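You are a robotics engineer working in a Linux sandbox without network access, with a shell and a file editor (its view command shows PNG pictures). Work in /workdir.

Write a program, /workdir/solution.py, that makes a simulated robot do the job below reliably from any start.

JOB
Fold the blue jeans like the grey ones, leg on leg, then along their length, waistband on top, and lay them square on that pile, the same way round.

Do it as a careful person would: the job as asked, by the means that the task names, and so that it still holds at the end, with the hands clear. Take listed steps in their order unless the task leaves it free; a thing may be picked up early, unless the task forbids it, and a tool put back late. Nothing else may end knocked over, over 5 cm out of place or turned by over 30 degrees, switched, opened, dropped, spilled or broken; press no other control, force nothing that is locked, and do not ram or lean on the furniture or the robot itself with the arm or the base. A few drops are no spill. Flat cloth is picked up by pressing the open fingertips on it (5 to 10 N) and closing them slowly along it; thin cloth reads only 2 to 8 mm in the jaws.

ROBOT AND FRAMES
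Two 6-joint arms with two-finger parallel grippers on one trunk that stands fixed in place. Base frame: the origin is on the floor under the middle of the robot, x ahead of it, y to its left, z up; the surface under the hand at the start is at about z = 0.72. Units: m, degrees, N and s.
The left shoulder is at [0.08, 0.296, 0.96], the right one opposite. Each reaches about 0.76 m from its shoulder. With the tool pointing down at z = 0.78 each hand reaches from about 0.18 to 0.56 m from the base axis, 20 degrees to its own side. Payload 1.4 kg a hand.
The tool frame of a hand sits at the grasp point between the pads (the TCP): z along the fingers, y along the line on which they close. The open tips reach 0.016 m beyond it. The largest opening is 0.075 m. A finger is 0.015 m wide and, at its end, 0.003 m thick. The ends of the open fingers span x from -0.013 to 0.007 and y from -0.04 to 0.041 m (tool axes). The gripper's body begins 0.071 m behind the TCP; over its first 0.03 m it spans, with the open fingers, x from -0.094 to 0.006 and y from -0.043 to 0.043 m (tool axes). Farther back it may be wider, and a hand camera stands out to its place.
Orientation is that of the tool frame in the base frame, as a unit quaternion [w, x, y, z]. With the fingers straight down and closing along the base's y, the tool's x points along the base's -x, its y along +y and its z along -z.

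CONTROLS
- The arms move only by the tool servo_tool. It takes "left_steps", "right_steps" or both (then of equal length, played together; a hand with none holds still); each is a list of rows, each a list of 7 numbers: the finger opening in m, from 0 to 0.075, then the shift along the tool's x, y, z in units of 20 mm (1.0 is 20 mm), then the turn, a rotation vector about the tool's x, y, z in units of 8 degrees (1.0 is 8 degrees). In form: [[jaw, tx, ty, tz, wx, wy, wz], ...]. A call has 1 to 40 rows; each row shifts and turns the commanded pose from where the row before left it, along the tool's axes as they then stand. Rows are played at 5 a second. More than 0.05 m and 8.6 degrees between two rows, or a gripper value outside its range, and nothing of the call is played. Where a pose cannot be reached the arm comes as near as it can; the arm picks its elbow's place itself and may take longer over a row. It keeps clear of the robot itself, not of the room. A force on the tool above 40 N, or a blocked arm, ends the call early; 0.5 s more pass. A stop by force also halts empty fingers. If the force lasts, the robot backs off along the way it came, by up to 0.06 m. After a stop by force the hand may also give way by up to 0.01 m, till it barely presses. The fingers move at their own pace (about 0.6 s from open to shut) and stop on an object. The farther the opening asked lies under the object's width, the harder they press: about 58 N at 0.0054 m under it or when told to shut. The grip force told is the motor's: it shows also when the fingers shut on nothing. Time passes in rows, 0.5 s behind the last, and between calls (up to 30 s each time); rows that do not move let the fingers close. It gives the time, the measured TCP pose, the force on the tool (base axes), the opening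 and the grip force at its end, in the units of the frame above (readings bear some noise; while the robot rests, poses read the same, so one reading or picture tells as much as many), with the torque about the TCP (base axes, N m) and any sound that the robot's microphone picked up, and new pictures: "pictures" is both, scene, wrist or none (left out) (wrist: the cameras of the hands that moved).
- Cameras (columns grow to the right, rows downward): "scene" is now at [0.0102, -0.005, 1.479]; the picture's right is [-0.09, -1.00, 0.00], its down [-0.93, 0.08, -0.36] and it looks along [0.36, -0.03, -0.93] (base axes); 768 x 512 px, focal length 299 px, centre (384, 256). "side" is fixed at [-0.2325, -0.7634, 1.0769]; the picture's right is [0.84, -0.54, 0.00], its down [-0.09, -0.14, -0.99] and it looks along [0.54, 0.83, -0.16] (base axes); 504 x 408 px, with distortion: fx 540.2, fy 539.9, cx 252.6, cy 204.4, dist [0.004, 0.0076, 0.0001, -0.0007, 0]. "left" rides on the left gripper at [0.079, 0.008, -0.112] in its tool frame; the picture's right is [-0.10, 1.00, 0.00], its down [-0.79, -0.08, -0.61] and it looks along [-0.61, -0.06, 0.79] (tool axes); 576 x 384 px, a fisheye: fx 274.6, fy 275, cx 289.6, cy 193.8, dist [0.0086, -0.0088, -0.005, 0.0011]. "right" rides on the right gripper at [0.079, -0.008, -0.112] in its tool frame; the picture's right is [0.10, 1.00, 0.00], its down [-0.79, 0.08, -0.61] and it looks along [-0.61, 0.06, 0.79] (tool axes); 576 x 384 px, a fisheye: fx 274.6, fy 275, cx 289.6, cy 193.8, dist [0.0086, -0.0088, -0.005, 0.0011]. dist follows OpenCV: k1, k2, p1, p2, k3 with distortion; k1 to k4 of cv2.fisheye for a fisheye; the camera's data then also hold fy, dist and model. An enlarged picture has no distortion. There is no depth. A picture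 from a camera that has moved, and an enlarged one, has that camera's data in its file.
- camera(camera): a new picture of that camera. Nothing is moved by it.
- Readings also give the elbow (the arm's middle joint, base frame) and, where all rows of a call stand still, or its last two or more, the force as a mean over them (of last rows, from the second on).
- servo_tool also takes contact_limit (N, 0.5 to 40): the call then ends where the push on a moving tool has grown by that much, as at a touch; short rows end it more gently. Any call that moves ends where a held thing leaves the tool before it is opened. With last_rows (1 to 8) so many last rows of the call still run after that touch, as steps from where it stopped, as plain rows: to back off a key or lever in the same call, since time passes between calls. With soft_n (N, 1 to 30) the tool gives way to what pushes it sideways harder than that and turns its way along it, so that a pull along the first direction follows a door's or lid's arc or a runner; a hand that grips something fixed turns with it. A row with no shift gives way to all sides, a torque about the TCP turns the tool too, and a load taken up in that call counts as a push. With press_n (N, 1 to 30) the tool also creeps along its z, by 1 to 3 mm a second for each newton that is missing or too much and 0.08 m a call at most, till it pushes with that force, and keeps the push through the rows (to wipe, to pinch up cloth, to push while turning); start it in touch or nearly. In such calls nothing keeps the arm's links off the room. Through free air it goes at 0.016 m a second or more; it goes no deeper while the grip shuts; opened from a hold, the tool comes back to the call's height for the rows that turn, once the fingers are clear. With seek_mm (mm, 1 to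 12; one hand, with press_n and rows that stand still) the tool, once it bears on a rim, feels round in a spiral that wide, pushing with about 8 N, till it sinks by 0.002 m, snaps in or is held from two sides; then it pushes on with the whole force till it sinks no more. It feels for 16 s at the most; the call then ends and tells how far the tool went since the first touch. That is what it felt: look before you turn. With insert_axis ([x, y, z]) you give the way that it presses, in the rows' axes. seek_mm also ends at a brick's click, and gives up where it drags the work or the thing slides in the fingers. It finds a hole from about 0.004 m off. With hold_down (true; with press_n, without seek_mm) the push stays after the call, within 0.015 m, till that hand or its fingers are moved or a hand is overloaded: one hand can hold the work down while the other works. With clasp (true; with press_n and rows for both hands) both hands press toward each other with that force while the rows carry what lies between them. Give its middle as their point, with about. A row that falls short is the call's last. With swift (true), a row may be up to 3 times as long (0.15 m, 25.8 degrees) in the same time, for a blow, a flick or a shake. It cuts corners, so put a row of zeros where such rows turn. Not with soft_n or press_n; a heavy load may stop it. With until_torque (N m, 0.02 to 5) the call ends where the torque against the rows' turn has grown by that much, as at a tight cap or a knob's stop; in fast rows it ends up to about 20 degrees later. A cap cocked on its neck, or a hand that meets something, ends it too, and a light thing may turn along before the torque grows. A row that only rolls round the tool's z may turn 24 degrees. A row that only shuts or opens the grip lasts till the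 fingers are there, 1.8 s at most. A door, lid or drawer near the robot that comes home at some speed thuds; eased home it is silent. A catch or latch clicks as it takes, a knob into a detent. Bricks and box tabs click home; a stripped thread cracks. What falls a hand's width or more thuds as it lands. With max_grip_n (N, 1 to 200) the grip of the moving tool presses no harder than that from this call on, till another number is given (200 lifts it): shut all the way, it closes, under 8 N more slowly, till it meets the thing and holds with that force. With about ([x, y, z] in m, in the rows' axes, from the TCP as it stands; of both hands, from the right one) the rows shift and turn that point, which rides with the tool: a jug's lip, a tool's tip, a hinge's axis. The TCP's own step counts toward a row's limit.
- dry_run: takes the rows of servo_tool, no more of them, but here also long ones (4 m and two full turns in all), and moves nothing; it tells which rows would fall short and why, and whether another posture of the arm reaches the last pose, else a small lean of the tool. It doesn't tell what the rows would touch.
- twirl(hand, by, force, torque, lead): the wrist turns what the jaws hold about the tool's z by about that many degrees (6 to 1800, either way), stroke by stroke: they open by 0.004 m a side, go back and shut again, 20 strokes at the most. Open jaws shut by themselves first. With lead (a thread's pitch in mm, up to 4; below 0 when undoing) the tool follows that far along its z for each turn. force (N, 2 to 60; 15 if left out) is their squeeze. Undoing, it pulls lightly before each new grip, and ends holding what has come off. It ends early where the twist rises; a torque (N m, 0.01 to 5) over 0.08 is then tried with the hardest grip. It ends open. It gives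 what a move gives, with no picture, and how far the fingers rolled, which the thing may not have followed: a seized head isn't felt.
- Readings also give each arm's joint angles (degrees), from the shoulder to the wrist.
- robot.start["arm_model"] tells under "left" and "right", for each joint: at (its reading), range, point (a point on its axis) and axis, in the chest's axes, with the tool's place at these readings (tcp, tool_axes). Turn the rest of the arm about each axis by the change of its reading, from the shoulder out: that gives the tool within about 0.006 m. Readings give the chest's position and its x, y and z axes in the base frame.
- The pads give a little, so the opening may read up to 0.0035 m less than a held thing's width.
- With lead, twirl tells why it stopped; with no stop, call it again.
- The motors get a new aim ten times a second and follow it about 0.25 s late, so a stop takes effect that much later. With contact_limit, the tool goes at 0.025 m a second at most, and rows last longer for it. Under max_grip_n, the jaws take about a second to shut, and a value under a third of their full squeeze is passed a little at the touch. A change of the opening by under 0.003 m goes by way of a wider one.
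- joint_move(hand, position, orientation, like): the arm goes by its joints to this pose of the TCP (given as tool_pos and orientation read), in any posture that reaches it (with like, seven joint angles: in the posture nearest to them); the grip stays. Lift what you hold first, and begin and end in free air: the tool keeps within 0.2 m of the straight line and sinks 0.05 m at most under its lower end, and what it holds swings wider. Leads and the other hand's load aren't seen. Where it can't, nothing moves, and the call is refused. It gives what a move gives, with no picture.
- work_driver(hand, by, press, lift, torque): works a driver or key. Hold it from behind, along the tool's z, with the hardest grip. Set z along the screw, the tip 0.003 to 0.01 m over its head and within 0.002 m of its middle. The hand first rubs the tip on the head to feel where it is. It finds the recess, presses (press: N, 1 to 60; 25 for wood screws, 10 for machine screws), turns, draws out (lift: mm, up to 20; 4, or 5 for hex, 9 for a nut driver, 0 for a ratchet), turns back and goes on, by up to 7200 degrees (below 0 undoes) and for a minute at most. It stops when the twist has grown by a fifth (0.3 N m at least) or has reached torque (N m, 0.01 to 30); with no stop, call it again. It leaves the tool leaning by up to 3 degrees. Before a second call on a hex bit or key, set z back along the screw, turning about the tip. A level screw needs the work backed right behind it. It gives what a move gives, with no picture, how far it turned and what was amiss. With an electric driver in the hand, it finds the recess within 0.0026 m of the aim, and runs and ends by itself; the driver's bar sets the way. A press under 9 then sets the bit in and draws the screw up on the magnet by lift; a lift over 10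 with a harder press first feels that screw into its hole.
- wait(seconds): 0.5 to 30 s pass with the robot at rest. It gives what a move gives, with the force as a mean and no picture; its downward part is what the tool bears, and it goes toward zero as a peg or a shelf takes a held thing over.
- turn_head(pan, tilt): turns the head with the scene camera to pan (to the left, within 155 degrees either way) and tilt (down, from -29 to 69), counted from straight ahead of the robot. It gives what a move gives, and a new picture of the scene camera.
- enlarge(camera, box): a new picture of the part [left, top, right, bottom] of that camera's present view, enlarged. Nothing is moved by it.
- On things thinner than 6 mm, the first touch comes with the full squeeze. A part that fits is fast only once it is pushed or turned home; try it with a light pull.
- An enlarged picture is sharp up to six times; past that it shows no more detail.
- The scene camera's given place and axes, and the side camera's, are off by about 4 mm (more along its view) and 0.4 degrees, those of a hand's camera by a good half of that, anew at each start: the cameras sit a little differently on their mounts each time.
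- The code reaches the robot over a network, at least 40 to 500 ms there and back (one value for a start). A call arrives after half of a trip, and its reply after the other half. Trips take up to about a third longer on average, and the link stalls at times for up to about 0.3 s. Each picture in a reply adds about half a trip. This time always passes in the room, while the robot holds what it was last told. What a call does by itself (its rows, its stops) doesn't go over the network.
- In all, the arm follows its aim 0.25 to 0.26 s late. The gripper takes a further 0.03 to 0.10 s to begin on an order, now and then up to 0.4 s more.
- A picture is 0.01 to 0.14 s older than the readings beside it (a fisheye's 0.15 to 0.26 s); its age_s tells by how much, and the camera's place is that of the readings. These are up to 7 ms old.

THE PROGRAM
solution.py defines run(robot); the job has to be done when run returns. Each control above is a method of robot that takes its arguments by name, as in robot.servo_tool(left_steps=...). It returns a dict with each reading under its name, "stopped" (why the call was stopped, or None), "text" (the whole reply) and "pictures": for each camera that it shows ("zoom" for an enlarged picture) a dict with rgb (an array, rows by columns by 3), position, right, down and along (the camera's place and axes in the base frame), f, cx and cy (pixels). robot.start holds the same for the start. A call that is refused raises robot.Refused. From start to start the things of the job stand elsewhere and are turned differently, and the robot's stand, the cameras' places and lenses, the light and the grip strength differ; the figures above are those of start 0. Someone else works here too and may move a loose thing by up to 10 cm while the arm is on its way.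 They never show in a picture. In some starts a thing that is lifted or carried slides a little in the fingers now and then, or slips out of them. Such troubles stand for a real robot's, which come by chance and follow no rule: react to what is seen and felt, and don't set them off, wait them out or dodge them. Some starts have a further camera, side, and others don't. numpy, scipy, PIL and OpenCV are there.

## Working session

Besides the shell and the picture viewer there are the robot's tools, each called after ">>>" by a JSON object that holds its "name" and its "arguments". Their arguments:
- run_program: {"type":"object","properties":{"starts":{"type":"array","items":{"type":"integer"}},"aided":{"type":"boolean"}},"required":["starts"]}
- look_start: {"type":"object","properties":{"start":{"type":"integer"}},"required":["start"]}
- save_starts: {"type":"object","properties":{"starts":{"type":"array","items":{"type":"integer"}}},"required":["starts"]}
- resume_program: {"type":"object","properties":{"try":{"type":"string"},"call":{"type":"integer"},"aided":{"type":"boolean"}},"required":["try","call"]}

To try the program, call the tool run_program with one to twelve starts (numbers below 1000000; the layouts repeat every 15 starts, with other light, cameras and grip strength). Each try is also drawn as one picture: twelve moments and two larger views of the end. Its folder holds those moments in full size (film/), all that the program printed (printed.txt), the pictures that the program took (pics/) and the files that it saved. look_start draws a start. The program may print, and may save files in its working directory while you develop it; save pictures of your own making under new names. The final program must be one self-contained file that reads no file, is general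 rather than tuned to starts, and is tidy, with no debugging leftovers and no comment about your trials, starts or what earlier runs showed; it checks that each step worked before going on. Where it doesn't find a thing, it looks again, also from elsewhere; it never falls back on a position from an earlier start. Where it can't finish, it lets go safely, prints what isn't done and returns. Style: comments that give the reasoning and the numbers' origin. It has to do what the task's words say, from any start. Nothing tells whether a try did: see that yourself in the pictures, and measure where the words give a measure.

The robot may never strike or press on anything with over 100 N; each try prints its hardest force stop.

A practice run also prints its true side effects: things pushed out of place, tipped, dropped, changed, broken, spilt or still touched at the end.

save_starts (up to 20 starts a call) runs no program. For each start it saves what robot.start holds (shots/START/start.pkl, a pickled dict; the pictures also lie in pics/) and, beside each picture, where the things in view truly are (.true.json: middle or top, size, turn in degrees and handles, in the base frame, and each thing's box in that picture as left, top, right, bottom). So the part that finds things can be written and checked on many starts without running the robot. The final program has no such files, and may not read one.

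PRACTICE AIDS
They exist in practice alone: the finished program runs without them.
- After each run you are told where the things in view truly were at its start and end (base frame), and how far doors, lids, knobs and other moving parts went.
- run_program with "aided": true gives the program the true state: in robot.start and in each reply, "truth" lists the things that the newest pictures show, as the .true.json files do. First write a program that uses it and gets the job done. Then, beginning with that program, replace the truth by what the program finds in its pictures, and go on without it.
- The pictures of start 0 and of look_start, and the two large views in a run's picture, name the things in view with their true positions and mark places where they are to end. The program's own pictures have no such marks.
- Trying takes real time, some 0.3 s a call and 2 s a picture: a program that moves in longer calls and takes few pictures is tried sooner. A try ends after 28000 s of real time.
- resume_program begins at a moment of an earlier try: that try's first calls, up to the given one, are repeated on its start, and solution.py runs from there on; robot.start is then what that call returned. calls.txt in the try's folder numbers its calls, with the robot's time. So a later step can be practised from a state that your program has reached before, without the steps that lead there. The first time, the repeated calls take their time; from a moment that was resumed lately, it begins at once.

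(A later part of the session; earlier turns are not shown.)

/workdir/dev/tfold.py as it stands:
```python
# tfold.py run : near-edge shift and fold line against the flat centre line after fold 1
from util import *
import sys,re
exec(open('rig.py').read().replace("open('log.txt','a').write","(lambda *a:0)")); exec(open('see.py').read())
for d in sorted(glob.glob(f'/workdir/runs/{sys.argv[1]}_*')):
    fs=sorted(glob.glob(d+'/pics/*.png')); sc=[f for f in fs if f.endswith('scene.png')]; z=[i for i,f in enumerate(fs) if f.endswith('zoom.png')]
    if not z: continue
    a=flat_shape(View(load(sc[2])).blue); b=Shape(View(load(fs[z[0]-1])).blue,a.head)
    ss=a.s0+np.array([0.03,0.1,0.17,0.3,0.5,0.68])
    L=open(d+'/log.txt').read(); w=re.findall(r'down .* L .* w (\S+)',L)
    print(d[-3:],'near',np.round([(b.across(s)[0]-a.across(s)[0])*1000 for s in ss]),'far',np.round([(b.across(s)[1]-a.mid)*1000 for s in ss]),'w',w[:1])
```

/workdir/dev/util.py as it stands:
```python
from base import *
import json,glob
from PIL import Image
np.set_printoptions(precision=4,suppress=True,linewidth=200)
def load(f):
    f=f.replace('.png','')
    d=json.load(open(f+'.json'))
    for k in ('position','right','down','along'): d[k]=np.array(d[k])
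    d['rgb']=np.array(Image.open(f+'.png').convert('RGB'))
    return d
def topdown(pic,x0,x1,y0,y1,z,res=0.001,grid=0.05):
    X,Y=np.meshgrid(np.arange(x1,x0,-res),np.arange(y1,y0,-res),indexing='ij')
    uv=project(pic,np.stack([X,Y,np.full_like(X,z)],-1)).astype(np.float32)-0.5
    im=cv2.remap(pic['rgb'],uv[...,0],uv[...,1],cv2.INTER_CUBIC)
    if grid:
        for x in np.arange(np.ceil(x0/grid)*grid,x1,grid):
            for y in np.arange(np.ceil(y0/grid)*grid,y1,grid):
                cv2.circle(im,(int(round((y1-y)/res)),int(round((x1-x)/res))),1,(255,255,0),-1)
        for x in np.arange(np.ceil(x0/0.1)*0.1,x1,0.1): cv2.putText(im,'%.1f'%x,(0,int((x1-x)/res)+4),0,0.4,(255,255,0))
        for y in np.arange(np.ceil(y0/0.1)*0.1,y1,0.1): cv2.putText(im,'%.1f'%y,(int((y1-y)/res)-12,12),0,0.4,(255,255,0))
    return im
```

```bash
cd /workdir/dev; python3 tfold.py 035; for d in ../runs/035_*; do echo == $d $(grep variant $d/log.txt) $(grep -o "drift.*" $d/log.txt) rise $(grep -E "^rise.* L" $d/log.txt | grep -o "w .*") $(grep overhang $d/log.txt); grep -E "AGAIN|GAVE|SCOOP|  w |TEXT" $d/log.txt | cut -c1-110; done; python3 stages.py 035 0.0016 all 0 1
```

```text
210 near [ 20.  14.   8.  -1. -14. -14.] far [ 35.  29.   1. -35. -72. -99.] w ['0.0051']
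211 near [ 30.  21.  14.   2. -10.  -6.] far [ 37.  32.  21. -31. -61. -86.] w ['0.0031']
212 near [ 39.  26.  16.  -0. -10. -16.] far [ 28.  37.  41. -30. -71. -74.] w ['0.0049']
213 near [ 20.  12.   9.   2.  -6. -12.] far [ 40.  31.   2. -31. -55. -80.] w ['0.0039']
215 near [ 20.  14.   9.   2.  -8. -10.] far [ 40.  33.  -3. -32. -67. -90.] w ['0.0039']
216 near [ 45.  26.  17.   4. -10. -18.] far [ 47.  37.  14. -28. -68. -82.] w ['0.0047']
217 near [ 39.  28.  19.   6.  -8. -12.] far [ 40.  39.  41. -26. -66. -87.] w ['0.0047']
218 near [56. 44. 31. 14. -1. -8.] far [ 65.  78.  65.  -9. -63. -89.] w ['0.0047']
219 near [ 71.  46.  34.  12. -12. -24.] far [ 31.  51.  51. -16. -67. -87.] w ['0.0054']
220 near [ 37.  26.  17.   4.  -5. -10.] far [ 47.  43.  16. -29. -66. -85.] w ['0.0071']
221 near [23. 16. 10.  2. -4. -4.] far [ 45.  35.  -5. -32. -66. -85.] w ['0.004']
224 near [ 24.  15.  10.   2.  -8. -18.] far [ 29.  20.   8. -31. -70. -91.] w ['0.0043']
== ../runs/035_start210 variant 0 drift 0.0157 -0.0019 rise w 0.0052 overhang 0.0326
  w ['left', 'right'] [0.006  0.0045] [9.6 8.5] [0.0055 0.0033] [ 8.4 57.7]
  w ['left'] [0.0084] [0.1] [0.0084] [20.9]
SCOOP 0.005 22 0.0064 8.4
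== ../runs/035_start211 variant 1 drift 0.0233 -0.0 rise w 0.0029 overhang 0.0338
  w ['left', 'right'] [0.     0.0058] [7.9 9.5] [0.     0.0033] [39.2 50.9]
  w ['left'] [0.006] [8.4] [0.0048] [5.4]
  w ['left'] [0.0084] [1.2] [0.0083] [22.]
SCOOP 0.005 22 0.0054 8.3
== ../runs/035_start212 variant 0 drift 0.0315 -0.0022 rise w 0.0049 overhang 0.0429 overhang 0.0244
  w ['left', 'right'] [0.0027 0.004 ] [ 7.7 10. ] [0.0027 0.004 ] [58.3 17.9]
  w ['left'] [0.0052] [8.] [0.005] [11.2]
  w ['left'] [0.0034] [1.2] [0.0013] [57.7]
  w ['left'] [0.] [-0.7] [0.] [44.6]
  w ['left'] [0.0002] [1.2] [0.0002] [44.2]
  w ['left'] [0.] [0.6] [0.] [44.6]
  w ['left'] [0.] [0.8] [0.] [40.9]
  w ['left'] [0.0002] [-0.8] [0.0002] [43.8]
AGAIN no grip
  w ['left'] [0.0031] [0.3] [0.003] [14.6]
SCOOP 0.005 22 0.0044 58.0
== ../runs/035_start213 variant 0 drift 0.0163 -0.0003 rise w 0.004 overhang 0.0328
  w ['left', 'right'] [0.0041 0.0039] [9.4 9.4] [0.004  0.0039] [20.7 20.1]
  w ['left'] [0.0082] [0.4] [0.0081] [33.4]
SCOOP 0.005 22 0.0044 59.6
== ../runs/035_start215 variant 0 drift 0.0165 -0.0019 rise w 0.0039 overhang 0.0367
  w ['left', 'right'] [0.0063 0.0078] [10.3  8.5] [0.004  0.0045] [50.7  7.8]
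  w ['left'] [0.0082] [0.3] [0.0082] [24.5]
SCOOP 0.005 22 0.0054 7.4
== ../runs/035_start216 variant 0 drift 0.0299 -0.0021 rise w 0.0048 overhang 0.0373
  w ['left', 'right'] [0.0018 0.0033] [ 7.  10.4] [0.0018 0.0033] [55.  56.3]
  w ['left'] [0.0053] [10.2] [0.0051] [9.5]
  w ['left'] [0.0042] [0.1] [0.0037] [13.3]
SCOOP 0.005 22 0.0048 55.3
== ../runs/035_start217 variant 1 drift 0.0319 -0.002 rise w 0.0048 overhang 0.035
  w ['left', 'right'] [0.0016 0.0033] [8.5 8.6] [0.001  0.0033] [ 0.  51.9]
  w ['left'] [0.0049] [8.2] [0.0048] [9.9]
  w ['left'] [0.0086] [0.3] [0.0085] [26.3]
SCOOP 0.005 22 0.0044 51.8
== ../runs/035_start218 variant 0 drift 0.0448 -0.0002 rise w 0.0047 overhang 0.0378
  w ['left', 'right'] [0.0004 0.0021] [9.4 7.2] [0.     0.0021] [ 0.  50.2]
  w ['left', 'right'] [0.0052 0.0036] [10.1  7.1] [0.0047 0.0036] [ 6.  54.1]
  w ['left'] [0.0039] [3.9] [0.0039] [54.8]
SCOOP 0.005 22 0.0025 54.0
SCOOP 0.03 24 0.0022 54.0
SCOOP -0.022 24 0.006 6.1
== ../runs/035_start219 variant 1 drift 0.0482 -0.0021 rise w 0.0053 overhang 0.0434
  w ['left', 'right'] [0.0001 0.0052] [ 9.6 10. ] [0.0001 0.0051] [40.7  9.7]
  w ['left'] [0.0023] [10.8] [0.0023] [52.8]
  w ['left'] [0.0056] [9.3] [0.0053] [10.1]
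  w ['left'] [0.0049] [1.5] [0.0028] [52.7]
SCOOP 0.005 22 0.004 53.3
SCOOP 0.03 24 0.0059 9.7
== ../runs/035_start220 variant 1 drift 0.0279 -0.002 rise w 0.0074 overhang 0.043
  w ['left', 'right'] [0.006  0.0048] [11.  8.] [0.0019 0.0048] [57.4  7.2]
  w ['left'] [0.0078] [9.2] [0.0073] [22.6]
  w ['left'] [0.0035] [1.] [0.0035] [16.4]
SCOOP 0.005 22 0.0064 10.5
== ../runs/035_start221 variant 1 drift 0.0161 -0.0007 rise w 0.004 overhang 0.0398
  w ['left', 'right'] [0.0042 0.002 ] [7.5 7.5] [0.0042 0.0019] [55.9 56.4]
  w ['right'] [0.0037] [8.4] [0.0032] [56.6]
  w ['left'] [0.0079] [1.1] [0.0079] [27.9]
SCOOP 0.005 22 0.0054 56.1
== ../runs/035_start224 variant 0 drift 0.0182 -0.002 rise w 0.0044 overhang 0.0374
  w ['left', 'right'] [0.0047 0.0047] [7.7 7.7] [0.0047 0.0046] [14.2  7. ]
  w ['left'] [0.0037] [1.7] [0.0036] [53.9]
SCOOP 0.005 22 0.0048 54.1
```

View /workdir/pics/m.png

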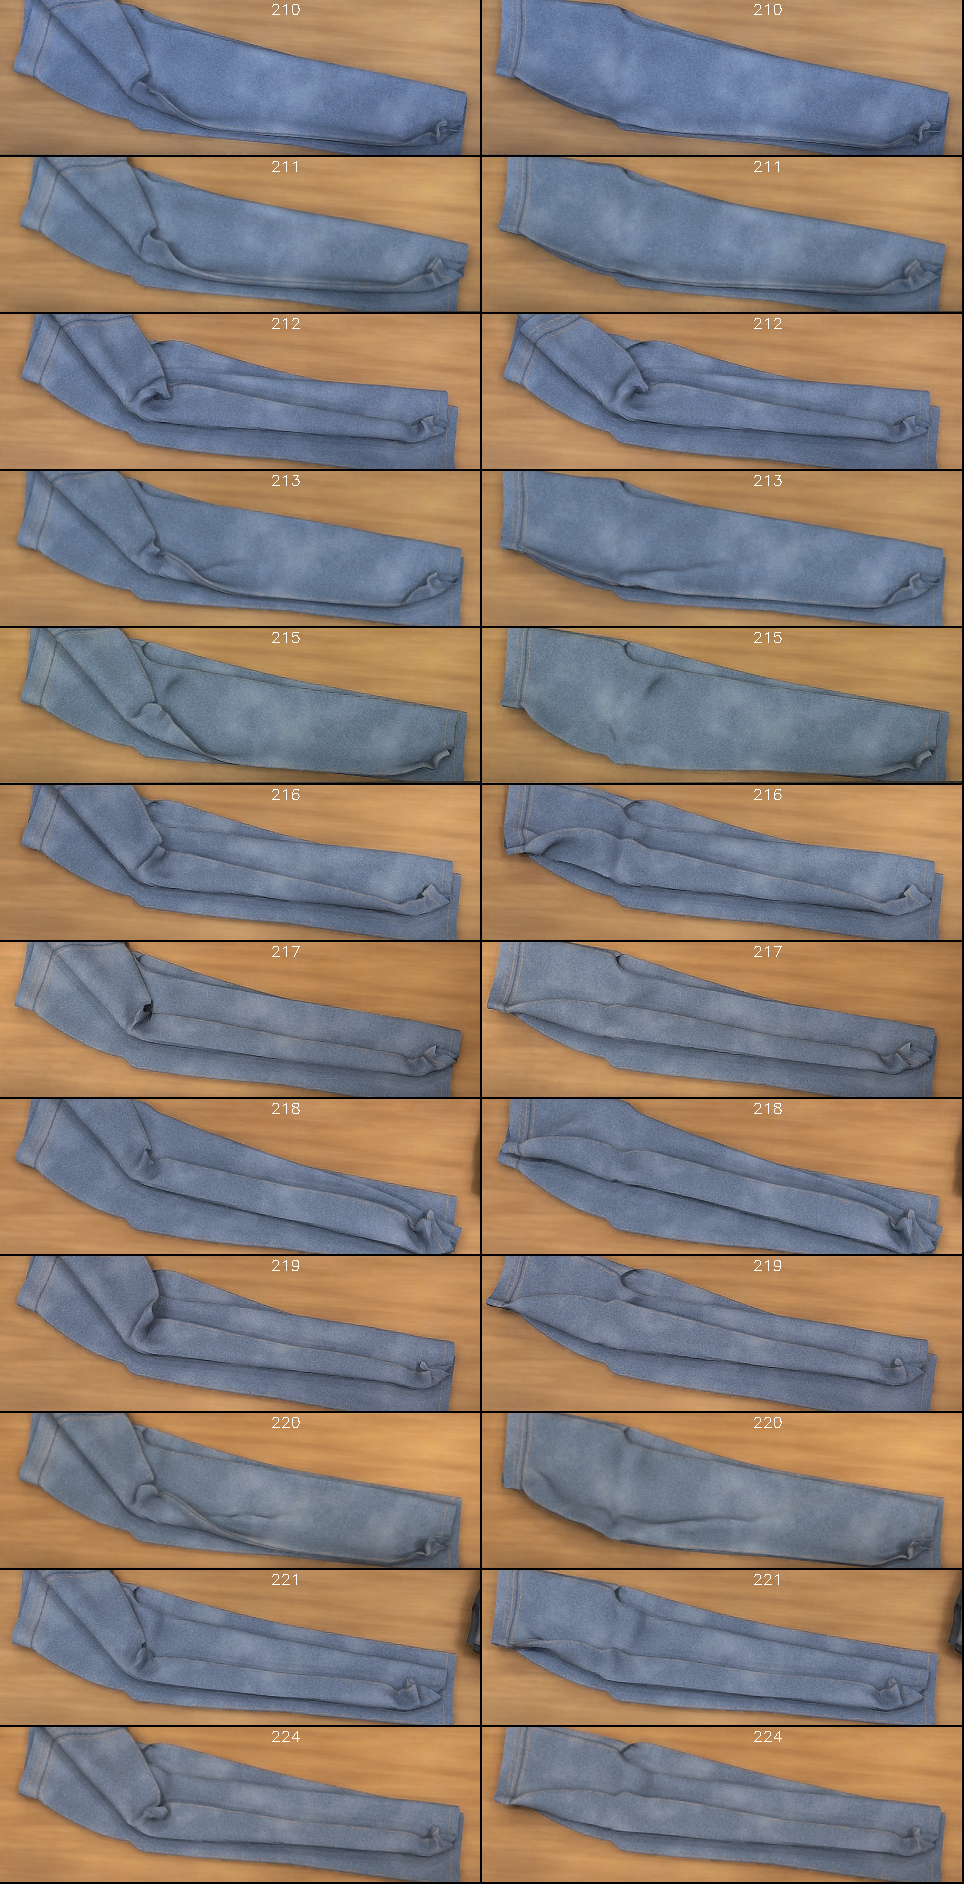

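```bash
cd /workdir/dev; sed -n '/def run/,$p' exp21.py | cut -c1-200; python3 stages.py 027 0.0016 all 0 1; grep -c flap ../runs/027_*/log.txt | tr '\n' ' '
```

```text
def run(robot):
    import warnings; warnings.simplefilter('ignore')
    g=Rig(robot)
    k=KEY.get(round(robot.start['pictures']['scene']['f'],1),2)
    V.update(K=12,sl=0.08,sr=0.036,jaw=0.05,inset=0.010,ez=0.006,least=0.0028,dl=0.06,dr=0.05,adv=0.018,z=0.02,YL=45,YR=45,lm=20,pl=0.005,pr=-0.04,pull=0.013,hr=0.85,
             fm=0.018,sroll=12,sforce=3,dh=0.035,zh=0.012,oh=0.03,nh=0.03,rh=12,sq=2.5,
             dw=0.05,jw=0.07,rw=13,back=0.028,tw=-0.015,lw=-5,cant=0,short=8,ob=0.14,ow=0.04,nw=0.02,tc=0.008,dc=0.058,rc=20,comb=0.0,fo=0.015)
    V.update({0:dict(comb=0.04),3:dict(comb=0.04),5:dict(comb=0.04,rw=18),7:dict(comb=0.04,lw=10),9:dict(ob=0.25),10:dict(tw=0),11:dict(comb=0.04),13:dict(tc=0,lw=10),14:dict(cant=10),1:dict(ob=0)}.ge
    robot.turn_head(pan=-5,tilt=60)
    v=look(g,False,'flat'); sh=flat_shape(v.blue); pile=Pile(v); log('pile',pile.centre,pile.head,pile.length,pile.ends)
    try:
        log('legs'); fold_legs(g,sh)
        for i in range(3):
            v=look(g,tag='legs'); sh=strip_shape(v.blue,sh.head)
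            log('strip',round(sh.length,3),round(sh.area,4),round(sh.head,1),[np.ptp(sh.across(sh.s0+s)) for s in (0.03,0.1,0.2,0.3,0.45,0.68)])
            spots=flap_of(v.zoom,sh)
            if not spots or i==2: break
            spread(g,spots,-sh.T)
        fold_length(g,sh,pile)
        v=look(g,tag='waist'); sh=strip_shape(v.blue,sh.head,0.15,0.85)
        log('carry',round(sh.length,3),round(sh.area,4),round(np.ptp(sh.t),3),round(sh.head,1)); carry(g,sh,pile)
    except Again as e: log('GAVE UP',e); let_go(g)
    look(g,tag='end')
../runs/027_start0/log.txt:2 ../runs/027_start1/log.txt:6 ../runs/027_start10/log.txt:6 ../runs/027_start11/log.txt:4 ../runs/027_start13/log.txt:2 ../runs/027_start14/log.txt:2 ../runs/027_start2/log.txt:6 ../runs/027_start3/log.txt:2 ../runs/027_start5/log.txt:6 ../runs/027_start7/log.txt:6 ../runs/027_start8/log.txt:6 ../runs/027_start9/log.txt:6 
```

View /workdir/pics/m.png

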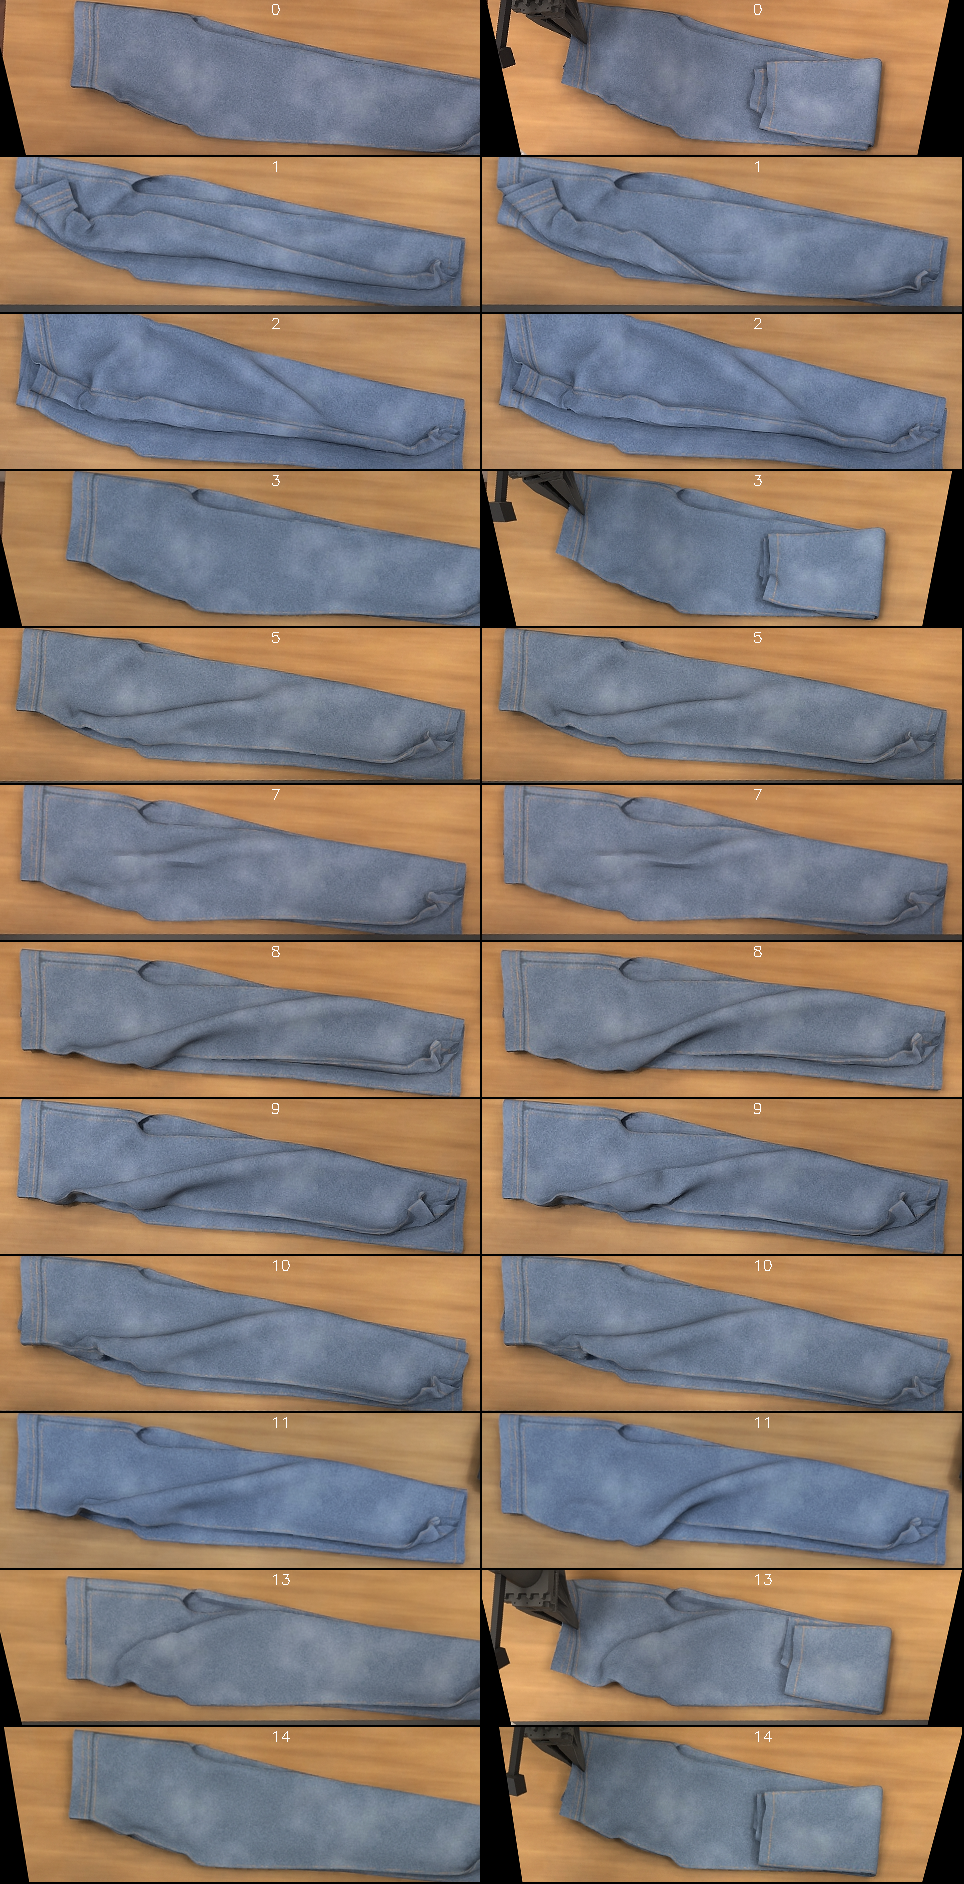

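```bash
cd /workdir/dev; for r in 028 029; do d=$(ls -d ../runs/${r}_* | head -1); echo $r; sed -n '/^def run/,$p' $d/solution.py | grep -E "V.update|k=" | cut -c1-420; done; for d in ../runs/027_*; do echo $(basename $d) $(sed -n '/^legs/,/^adv/p' $d/log.txt | grep -E "  w " | sed -E 's/.*\] \[([^]]*)\] \[[^]]*\]$/\1;/') $(grep -E "^down.* L" $d/log.txt | grep -o "w .*"); done; python3 tfold.py 027; python3 stages.py 028 0.0016 all 0; cp ../pics/m.png ../pics/m1.png;  python3 stages.py 029 0.0016 all 0; python3 -c "
from PIL import Image; import numpy as np
a,b=[np.array(Image.open('/workdir/pics/'+f)) for f in ('m1.png','m.png')]; n=max(len(a),len(b)); Image.fromarray(np.hstack([np.pad(x,((0,n-len(x)),(0,0),(0,0))) for x in (a,b)])).save('/workdir/pics/m.png')"
```

```text
028
    k=layout(robot.camera(camera='scene')); log('layout',k)
    V.update(K=12,sl=0.08,sr=0.036,jaw=0.05,inset=0.010,ez=0.006,least=0.0028,dl=0.06,dr=0.05,adv=0.018,z=0.02,YL=45,YR=45,lm=20,pl=0.005,pr=-0.04,pull=0.013,hr=0.85,
    V.update([dict(),dict(pr=-0.02,pull=0.025,zt=0.035,hr=1,p2=0.013),dict(pr=-0.06,th=75,rz=0.11)][k%3])
029
    k=layout(robot.camera(camera='scene')); log('layout',k)
    V.update(K=12,sl=0.08,sr=0.036,jaw=0.05,inset=0.010,ez=0.006,least=0.0028,dl=0.06,dr=0.05,adv=0.018,z=0.02,YL=45,YR=45,lm=20,pl=0.005,pr=-0.04,pull=0.013,hr=0.85,
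    V.update({0:dict(sl=0.19,pr=-0.02),3:dict(sl=0.19),6:dict(sl=0.135,pr=-0.02),9:dict(sl=0.135),
027_start0 0.0033 0.0038; w 0.0032
027_start1 0. 0.0044; 0.0042; w 0.0042
027_start10 0.0027 0.0042; 0.004; w 0.0039
027_start11 0.0066 0.0049; w 0.005
027_start13 0.0018 0.0056; 0.0058; w 0.004
027_start14 0.0031 0.0046; w 0.0026
027_start2 0.0028 0.0028; w 0.0022
027_start3 0.0029 0.0048; w 0.0027
027_start5 0.0062 0.0021; 0.0039; w 0.0059
027_start7 0.0026 0.0034; 0.0038; w 0.0037
027_start8 0.0037 0.0089; w 0.0034
027_start9 0.0022 0.0018; 0.0054 0.002 ; 0.0033; w 0.0048
rt0 near [  5.   8.   0.  -4.  -8. -11.] far [  2.  -3.  -8. -34. -65. -89.] w ['0.0032']
rt1 near [ 20.  14.   7.   0.  -6. -14.] far [ -6. -12. -22. -32. -67. -94.] w ['0.0042']
t10 near [  2.  14.   8.   1.  -4. -12.] far [  3.   0.  -4. -34. -61. -87.] w ['0.0039']
t11 near [-16.   8.   3.  -0.  -4.  -6.] far [ -9.  -9. -13. -33. -55. -86.] w ['0.005']
t13 near [-35. -10. -10.  -6.  -6. -10.] far [-16. -16. -19. -34. -65. -82.] w ['0.004']
t14 near [ -1.   6.   2.  -3.  -8. -10.] far [ -0.  -5.  -9. -34. -65. -88.] w ['0.0026']
rt2 near [ 8.  6.  4.  1. -4. -8.] far [ 28.  34.  31.   0. -43. -72.] w ['0.0022']
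rt3 near [-6. -2. -6. -8. -4. -6.] far [  1.  -3. -10. -32. -65. -88.] w ['0.0027']
rt5 near [ 5.  5.  3.  2. -4. -6.] far [  1.  -4.  -7. -32. -55. -87.] w ['0.0059']
rt7 near [-18.  -8. -11.  -8.  -9.  -9.] far [ -5.  -7. -15. -32. -67. -87.] w ['0.0037']
rt8 near [-30.  -7.  -2.   4.  -4.  -8.] far [-12. -12. -16. -30. -57. -80.] w ['0.0034']
rt9 near [-26.   4.   6.   3.  -4. -10.] far [ -8. -10. -15. -31. -62. -92.] w ['0.0048']
```

View /workdir/pics/m.png

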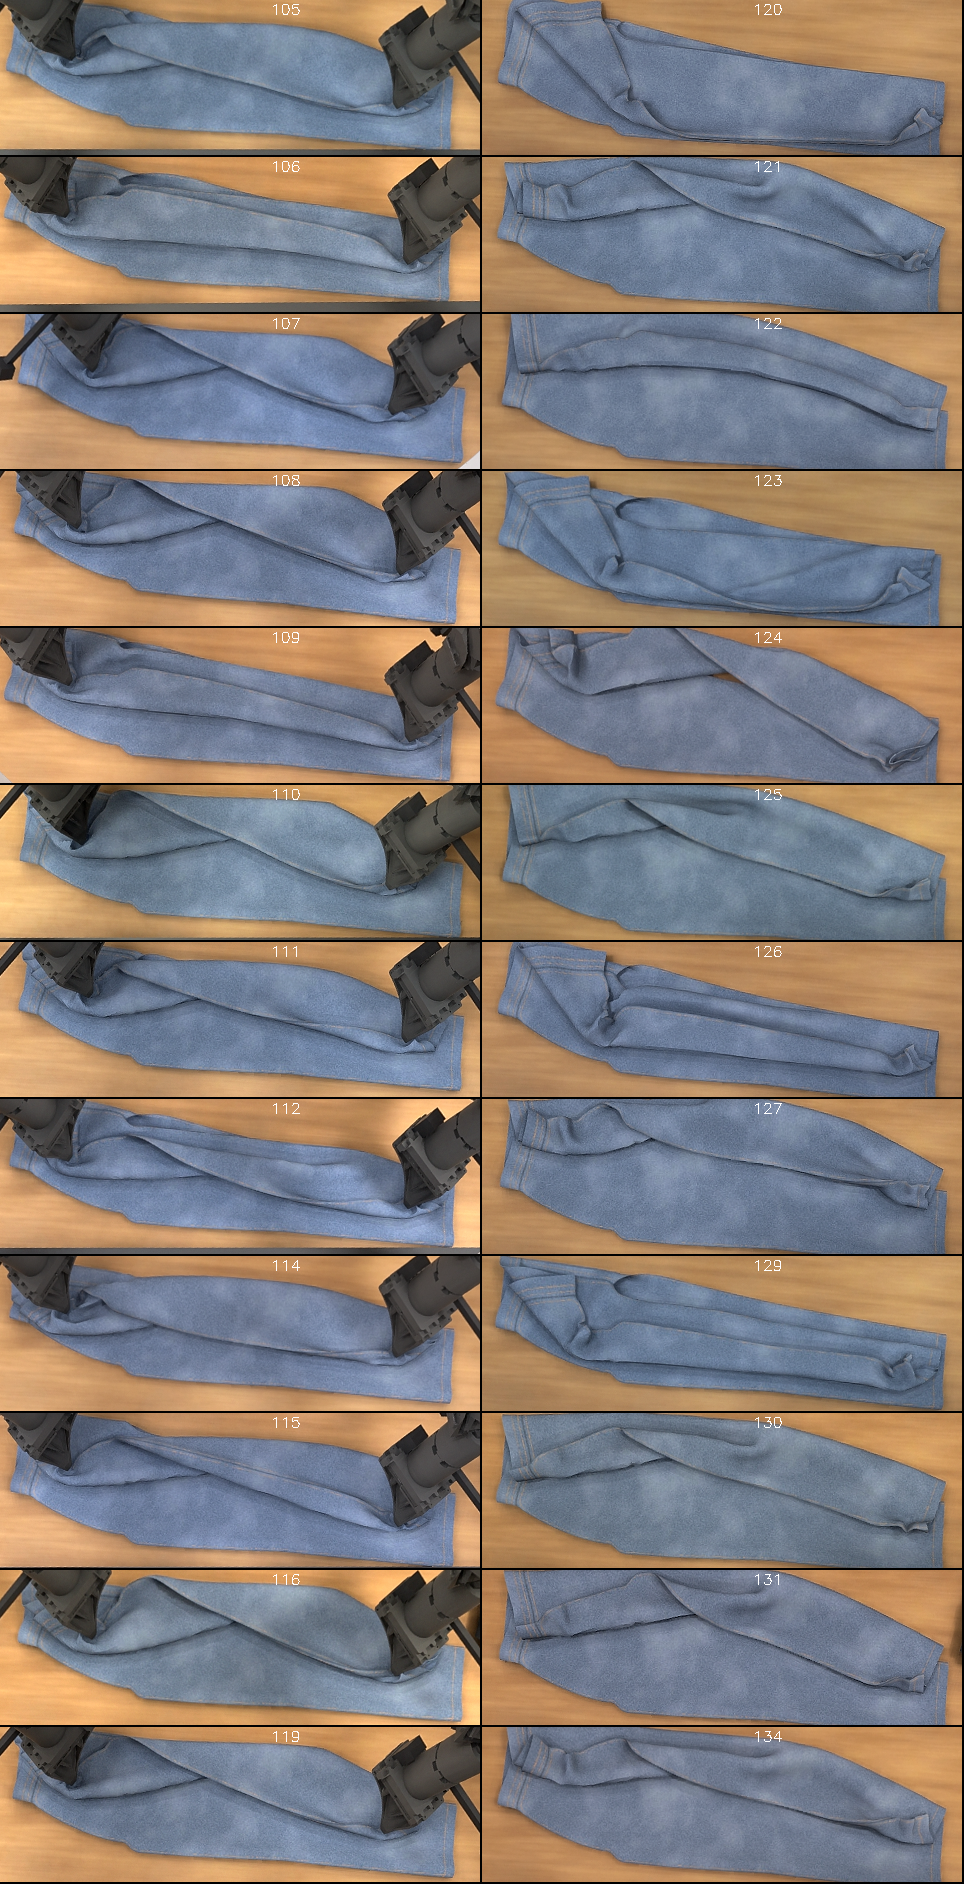

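```bash
cd /workdir/dev; sed -n '/^def fold_legs/,/^def end_grip/p' ../runs/027_start0/solution.py; ls ../runs/027_start5/pics/*.png | xargs -n1 basename | tr '\n' ' '; sed -n '/^legs/,/^strip/p' ../runs/027_start5/log.txt | cut -c1-140;  sed -n '/^legs/,/^strip/p' ../runs/028_start110/log.txt | cut -c1-140; diff <(sed -n '/^def fold_legs/,/^def flap_of/p' ../runs/027_start0/solution.py) <(sed -n '/^def fold_legs/,/^def flap_of/p' ../runs/028_start105/solution.py)
```

```text
def fold_legs(g, sh):
    edge = lambda s: sh.across(sh.s0 + s)[1] - sh.mid
    spot = lambda s, t, z=0.003: sh.at(sh.s0 + s, sh.mid + t, z)
    yaw = sh.head + 90; jaw = V['jaw']
    grips = {}; S = {}; T = {}
    for h, sign, gap in (('left', -1, V['sl']), ('right', 1, V['sr'])):
        t = edge(0.02 if sign < 0 else sh.length - 0.025) - 0.025
        end = sh.along(sh.mid + t)[int(sign > 0)] - sh.s0
        s = end - sign * gap
        y = yaw + (np.degrees(np.arctan2(edge(s + 0.02) - edge(s - 0.02), 0.04)) if sign < 0 else 0)
        out = heading(y - sign * 90); e = edge(s - 0.01 * (sign > 0))
        edges = [(spot(s, e, V['ez'] if sign < 0 else 0.003), heading(y), 0.004), (spot(end, t), sign * sh.S, 0.008)]
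        grips[h] = Grip(spot(s, e) - heading(y) * V['inset'] - out * jaw / 2, out, lambda p, rolled, h=h, y=y: rolled(reach(g, h, p, tool_axes(y, 20, y), y, 24)[0]),
                        edges, jaw, force=5, least=V['least'])
        S[h], T[h] = s - sign * jaw / 2, e - V['inset']
    pinch(g, grips)
    log('  off', grips['left'].offset, grips['right'].offset)
    J = lambda h, t, z, pull: spot(S[h] - SIDE[h] * pull, t, z) + grips[h].offset
    land = {'left': T['left'] - V['dl'], 'right': T['right'] - V['dr']}
    end = {h: reach(g, h, J(h, -land[h] - V['adv'], 0.01, 0), tool_axes(y, V['lm'], -90 * SIDE[h]), 0)[0] for h, y in (('left', yaw - V['YL']), ('right', yaw + V['YR']))}
    R0 = {h: g.hand[h].aim[1] for h in HANDS}
    Rm = lambda h, u: blend((0, R0[h]), (0, end[h]), min(1, u * 1.3))[1]
    pl, pr = V['pl'], V['pr']
    L = [(J('left', T['left'] - 0.02, 0.05, 0.01), Rm('left', 0))]; R = [(J('right', T['right'] - 0.022, 0.06, pr), Rm('right', 0))]
    ts = [(0.7, 0.115), (0.36, 0.135), (0.0, 0.125), (-0.35, 0.105), (-0.65, 0.075), (-0.9, 0.045)]
    for k, (th, (t, z)) in enumerate(zip([45, 70, 92, 110, 130, 152], ts)):
        c, s = np.cos(np.radians(th)), np.sin(np.radians(th)); u = (k + 1) / 6
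        rl = T['left'] - 0.012 - (V['dl'] - 0.012) * u
        L.append((J('left', rl * c, 0.003 + 0.95 * rl * s, pl), Rm('left', u)))
        R.append((J('right', t * (T['right'] * 0.87 if t > 0 else land['right']), z * V['hr'], pr), Rm('right', u)))
    g.go(left=L + [(J('left', -land['left'], V['z'], pl), end['left'])], right=R + [(J('right', -land['right'], V['z'], pr), end['right'])], tag='down', step=0.025, rest=1)
    g.go(**{h: (J(h, -land[h], V['z'], V['pull']), end[h]) for h in HANDS}, tag='tight', step=0.008, rest=1)
    goal = {h: (J(h, -land[h] - V['adv'], V['z'], V['pull']), end[h]) for h in HANDS}
    g.go(**goal, tag='adv', step=0.008, rest=1)
    goal = {h: (J(h, -land[h] - V['adv'], 0.012, 0), end[h]) for h in HANDS}
    g.go(**goal, tag='', step=0.008)
    release(g, goal, -sh.T, 0.04, 0)

def flap_of(zoom, sh):
    """for each hand's part of the leg: where to start the stroke, or nothing"""
    ss = sh.s0 + np.arange(0.20, 0.62, 0.001); tt = np.arange(0.0, 0.12, 0.001)
    near, far = (np.polyval(np.polyfit(ss[::20], e, 1), ss) for e in np.transpose([sh.across(s) for s in ss[::20]]))
    pts = ss[:, None, None] * sh.S + (near[:, None] + tt)[..., None] * sh.T + up(TABLE + 0.008)
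    light = sample(zoom, np.log(zoom['rgb'][..., 2].astype(np.float32) + 5), pts)
    light = np.nan_to_num(light, nan=np.nanmedian(light))
    dark = cv2.GaussianBlur(light, (0, 0), sigmaX=4, sigmaY=6) - cv2.GaussianBlur(light, (0, 0), sigmaX=1, sigmaY=6)
    dark[(tt < 0.022) | (tt > (far - near)[:, None] - 0.05)] = 0
    spots = {}
    for h, k in (('left', 70), ('right', 340)):
        part = dark[k - 60:k + 60]
        strength, inside = np.median(part.max(1)), np.median(tt[part.argmax(1)])
        log('  flap', h, strength, inside)
        if strength > 0.06: spots[h] = sh.at(ss[k], min(near[k] + 2 * inside + V['fm'], far[k] - 0.02), 0.005)
    return spots

def spread(g, spots, way):
    roll = V['sroll']; n = 6; along = way * np.cos(np.radians(roll)) + up(np.sin(np.radians(roll)))
    R = {h: reach(g, h, p + way * 0.03, tool_axes(bearing(-way) - 90 * SIDE[h], roll, bearing(way)), -90 * SIDE[h])[0] for h, p in spots.items()}
    g.unpark(list(spots))
    g.go(**{h: (p + up(0.045), R[h]) for h, p in spots.items()}, jaw=0.005, tag='')
    gaps = [0.005] * 5 + list(np.linspace(0.005, 0.075, n + 1)[1:]) + [0.075] * 4
    lift = [0.025, 0.012, 0.004, 0, 0] + [0] * (n + 1) + [0.008, 0.025, 0.045]
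    paths = {h: [(p + along * gap / 2 + up(z), R[h]) for gap, z in zip(gaps, lift)] for h, p in spots.items()}
    push = [0, 0, 0, 0.5] + [1] * (n + 2) + [0] * 3
    g.play(paths, {h: gaps for h in spots}, {h: [up(-f * V['sforce']) for f in push] for h in spots}, pictures='wrist')

def end_grip(g, h, sh, t, sign, depth, jaw, roll, least, R=None):
000_left.png 000_right.png 000_scene.png 000_side.png 001_scene.png 003_scene.png 007_left.png 007_right.png 009_left.png 009_right.png 011_left.png 011_right.png 016_right.png 018_right.png 020_right.png 030_scene.png 031_zoom.png 035_left.png 038_scene.png 039_zoom.png 043_left.png 046_scene.png 047_zoom.png 050_left.png 052_left.png 057_right.png 059_right.png 061_right.png 066_right.png 067_right.png 073_right.png 074_right.png 081_scene.png 082_zoom.png 083_left.png 083_scene.png 087_scene.png 088_zoom.png 091_right.png 092_right.png 095_right.png 095_scene.png 096_right.png 096_scene.png 097_right.png 097_scene.png 100_scene.png 101_zoom.png legs
  settle l [ 0.016  -0.0055] F [1.1 1.4 9.6] tq -0.10 trim 0.0 err [-3. -4.  4.] lean 20
  settle r [0.018  0.0135] F [-0.3 -0.1  9.1] tq -0.06 trim 0.0 err [-2.  3. -1.] lean 20
  settle l [ 0.003  -0.0035] F [ 4.3 -1.5 12.6] tq 0.12 trim 1.3 err [-1. -2.  4.] lean 20
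  settle r [-0.0015  0.0025] F [-1.5  1.   9.8] tq 0.17 trim 0.7 err [-1.  1. -1.] lean 20
  w ['left', 'right'] [0.007  0.0021] [9.3 8.7] [0.0062 0.0021] [ 7.  50.9]
  MISS ['right']
  settle r [ 0.0075 -0.0135] F [ 3.9 -1.5 12. ] tq -0.30 trim -1.4 err [-3.  1. -1.] lean 19
  settle r [-0.001 -0.002] F [-7.9  1.1  9.1] tq 0.17 trim 2.2 err [-3.  3. -1.] lean 20
  w ['right'] [0.0067] [8.1] [0.0039] [50.7]
  off [ 0.0135 -0.0044  0.    ] [ 0.01    0.0039 -0.    ]
down   t=37.9 L [0.345 0.212 0.739] err [-1.  0. -1.] [ 0. -0.  1.] F [0.5 1.1 2.9] w 0.0059 
down   t=37.9 R [ 0.264 -0.281  0.738] err [-2.  2. -2.] [0. 0. 0.] F [0.6 1.4 2.7] w 0.0039 
tight  t=40.1 L [0.343 0.215 0.739] err [-3. -5. -1.] [-1.  0. -0.] F [ 0.4 -2.5  2.3] w 0.006 
tight  t=40.1 R [ 0.263 -0.328  0.741] err [0. 7. 1.] [ 1.  0. -0.] F [-2.6  3.9  2.6] w 0.0039 
adv    t=41.4 L [0.331 0.215 0.74 ] err [ 2. -6. -0.] [-2. -1. -0.] F [ 4.6 -0.9 -2.7] w 0.006 
adv    t=41.4 R [ 0.248 -0.329  0.74 ] err [3. 6. 0.] [ 1. -1.  0.] F [ 4.5  1.5 -3.2] w 0.0039 
TRUE legs [ 0.305 -0.036  0.728] [[0.299, 0.318, 0.755], [0.186, -0.388, 0.728], [0.306, -0.397, 0.724], [0.436, 0.31, 0.729]] 0.758
strip 0.717 0.1078 -95.0 [0.1308 0.1529 0.1747 0.1626 0.1447 0.1244]
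legs
  settle l [ 0.023  -0.0025] F [-0.4  0.4  9.7] tq -0.06 trim 0.0 err [-3. -2.  4.] lean 20
  settle r [0.022  0.0015] F [ 2.1 -1.  10.3] tq -0.02 trim 0.0 err [-2.  0. -2.] lean 20
  settle l [ 0.0005 -0.005 ] F [-0.7 -0.1 10.8] tq -0.07 trim 0.7 err [-1. -0.  4.] lean 20
  settle r [ 0.0005 -0.0005] F [-2.8  0.4  7.3] tq 0.01 trim 0.2 err [-3.  0. -1.] lean 19
  w ['left', 'right'] [0.0063 0.0054] [8.9 7.9] [0.0042 0.0053] [50.8 12.3]
  off [ 0.0164 -0.0013  0.    ] [ 0.0151 -0.0014 -0.    ]
down   t=26.6 L [0.342 0.209 0.74 ] err [-0.  1.  0.] [0. 1. 1.] F [1.5 1.4 2.8] w 0.0041 
down   t=26.6 R [ 0.269 -0.274  0.736] err [ 1. -0. -4.] [0. 0. 0.] F [-0.5  1.   2.1] w 0.0051 
tight  t=29.6 L [0.338 0.212 0.738] err [-5. -4. -2.] [-1.  1.  0.] F [-1.1 -3.   2.6] w 0.0041 
tight  t=29.6 R [ 0.263 -0.339  0.74 ] err [-1.  8. -0.] [2. 0. 0.] F [-2.3  5.1  2.3] w 0.0051 
rehang t=34.3 L [0.323 0.21  0.744] err [-2. -1. -3.] [-1.  0.  1.] F [0.6 0.7 1.7] w 0.0041 
rehang t=34.3 R [ 0.241 -0.337  0.743] err [-6.  3. -4.] [1. 1. 0.] F [0.8 0.2 1.6] w 0.0051 
TRUE end [ 0.3   -0.033  0.729] [[0.316, 0.32, 0.731], [0.191, -0.389, 0.728], [0.311, -0.397, 0.725], [0.436, 0.308, 0.734]] 0.768
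GREY end {'name': 'folded grey jeans', 'centre': [0.375, -0.574, 0.76], 'size': [0.199, 0.264, 0.027], 'yaw': -112.0, 'tilt': 0, 'foot_top_z
GREY end {'name': 'folded grey jeans', 'centre': [0.383, -0.576, 0.733], 'size': [0.199, 0.264, 0.027], 'yaw': -115.0, 'tilt': 0, 'foot_top_
32,34c32,41
<     g.go(**{h: (J(h, -land[h], V['z'], V['pull']), end[h]) for h in HANDS}, tag='tight', step=0.008, rest=1)
<     goal = {h: (J(h, -land[h] - V['adv'], V['z'], V['pull']), end[h]) for h in HANDS}
<     g.go(**goal, tag='adv', step=0.008, rest=1)
---
>     snap = lambda: g.zoom(*(sh.at(sh.s0 + 0.36, sh.mid)[0] + P(-0.27, 0.08)), *(sh.at(sh.s0 + 0.36, sh.mid)[1] + P(-0.41, 0.41)))
>     snap()
>     g.go(**{h: (J(h, -land[h], V['zt'], V['pull']), end[h]) for h in HANDS}, tag='tight', step=0.008, rest=1)
>     snap()
>     rl = land['left'] + V['adv']; th = np.radians(V['th']); p2 = V['p2']
>     arc = lambda a: {'left': (J('left', -rl * np.cos(th * a), 0.015 + rl * np.sin(th * a), p2), end['left']),
>                      'right': (J('right', -land['right'] - V['adv'] + V['rb'] * (1 - np.cos(th * a)), 0.015 + V['rz'] * np.sin(th * a), p2), end['right'])}
>     steps = [arc(a) for a in (0.4, 0.7, 1, 1, 0.7, 0.4, 0.08)]
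>     g.go(**{h: [p[h] for p in steps] for h in HANDS}, tag='rehang', step=0.02, rest=1)
>     snap()
```

```bash
cd /workdir/dev; ls -d ../runs/02[3-6]_* | cut -c9-11 | uniq -c; for r in 024 025 026; do d=$(ls -d ../runs/${r}_* | head -1); sed -n '/^def run/,$p' $d/solution.py | grep -E "V.update\(K" | cut -c1-220; done; python3 stages.py 028 0.0019 all -1; cp ../pics/m.png ../pics/m1.png; python3 stages.py 026 0.0019 all 0; cp ../pics/m.png ../pics/m2.png;  python3 stages.py 025 0.0019 all 0; python3 -c "
from PIL import Image; import numpy as np
L=[np.array(Image.open('/workdir/pics/'+f)) for f in ('m1.png','m2.png','m.png')]; n=max(map(len,L)); Image.fromarray(np.hstack([np.pad(x,((0,n-len(x)),(0,0),(0,0))) for x in L])).save('/workdir/pics/m.png')"
```

```text
     12 023
     12 024
     12 025
     12 026
    V.update(K=12,sl=0.085,jl=0.055,inset=0.010,insr=0.010,dr0=0.028,rr=6,slack=0.01,dl=0.04,dr=0.035,z=0.012,YL=45,YR=45,lm=20,
    V.update(K=12,dleft=0.03,dright=0.028,ileft=0.011,iright=0.011,jleft=0.05,jright=0.045,sleft=0.005,sright=0.008,rr=6,dl=0.02,dr=0.02,z=0.012,YL=45,YR=45,lm=20,hl=0.9,
    V.update(K=12,sl=0.08,sr=0.036,jaw=0.05,inset=0.010,least=0.0028,dl=0.06,dr=0.05,adv=0.02,z=0.015,YL=45,YR=45,lm=20,pl=0.005,pr=-0.025,pull=0.013,hr=1)
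```

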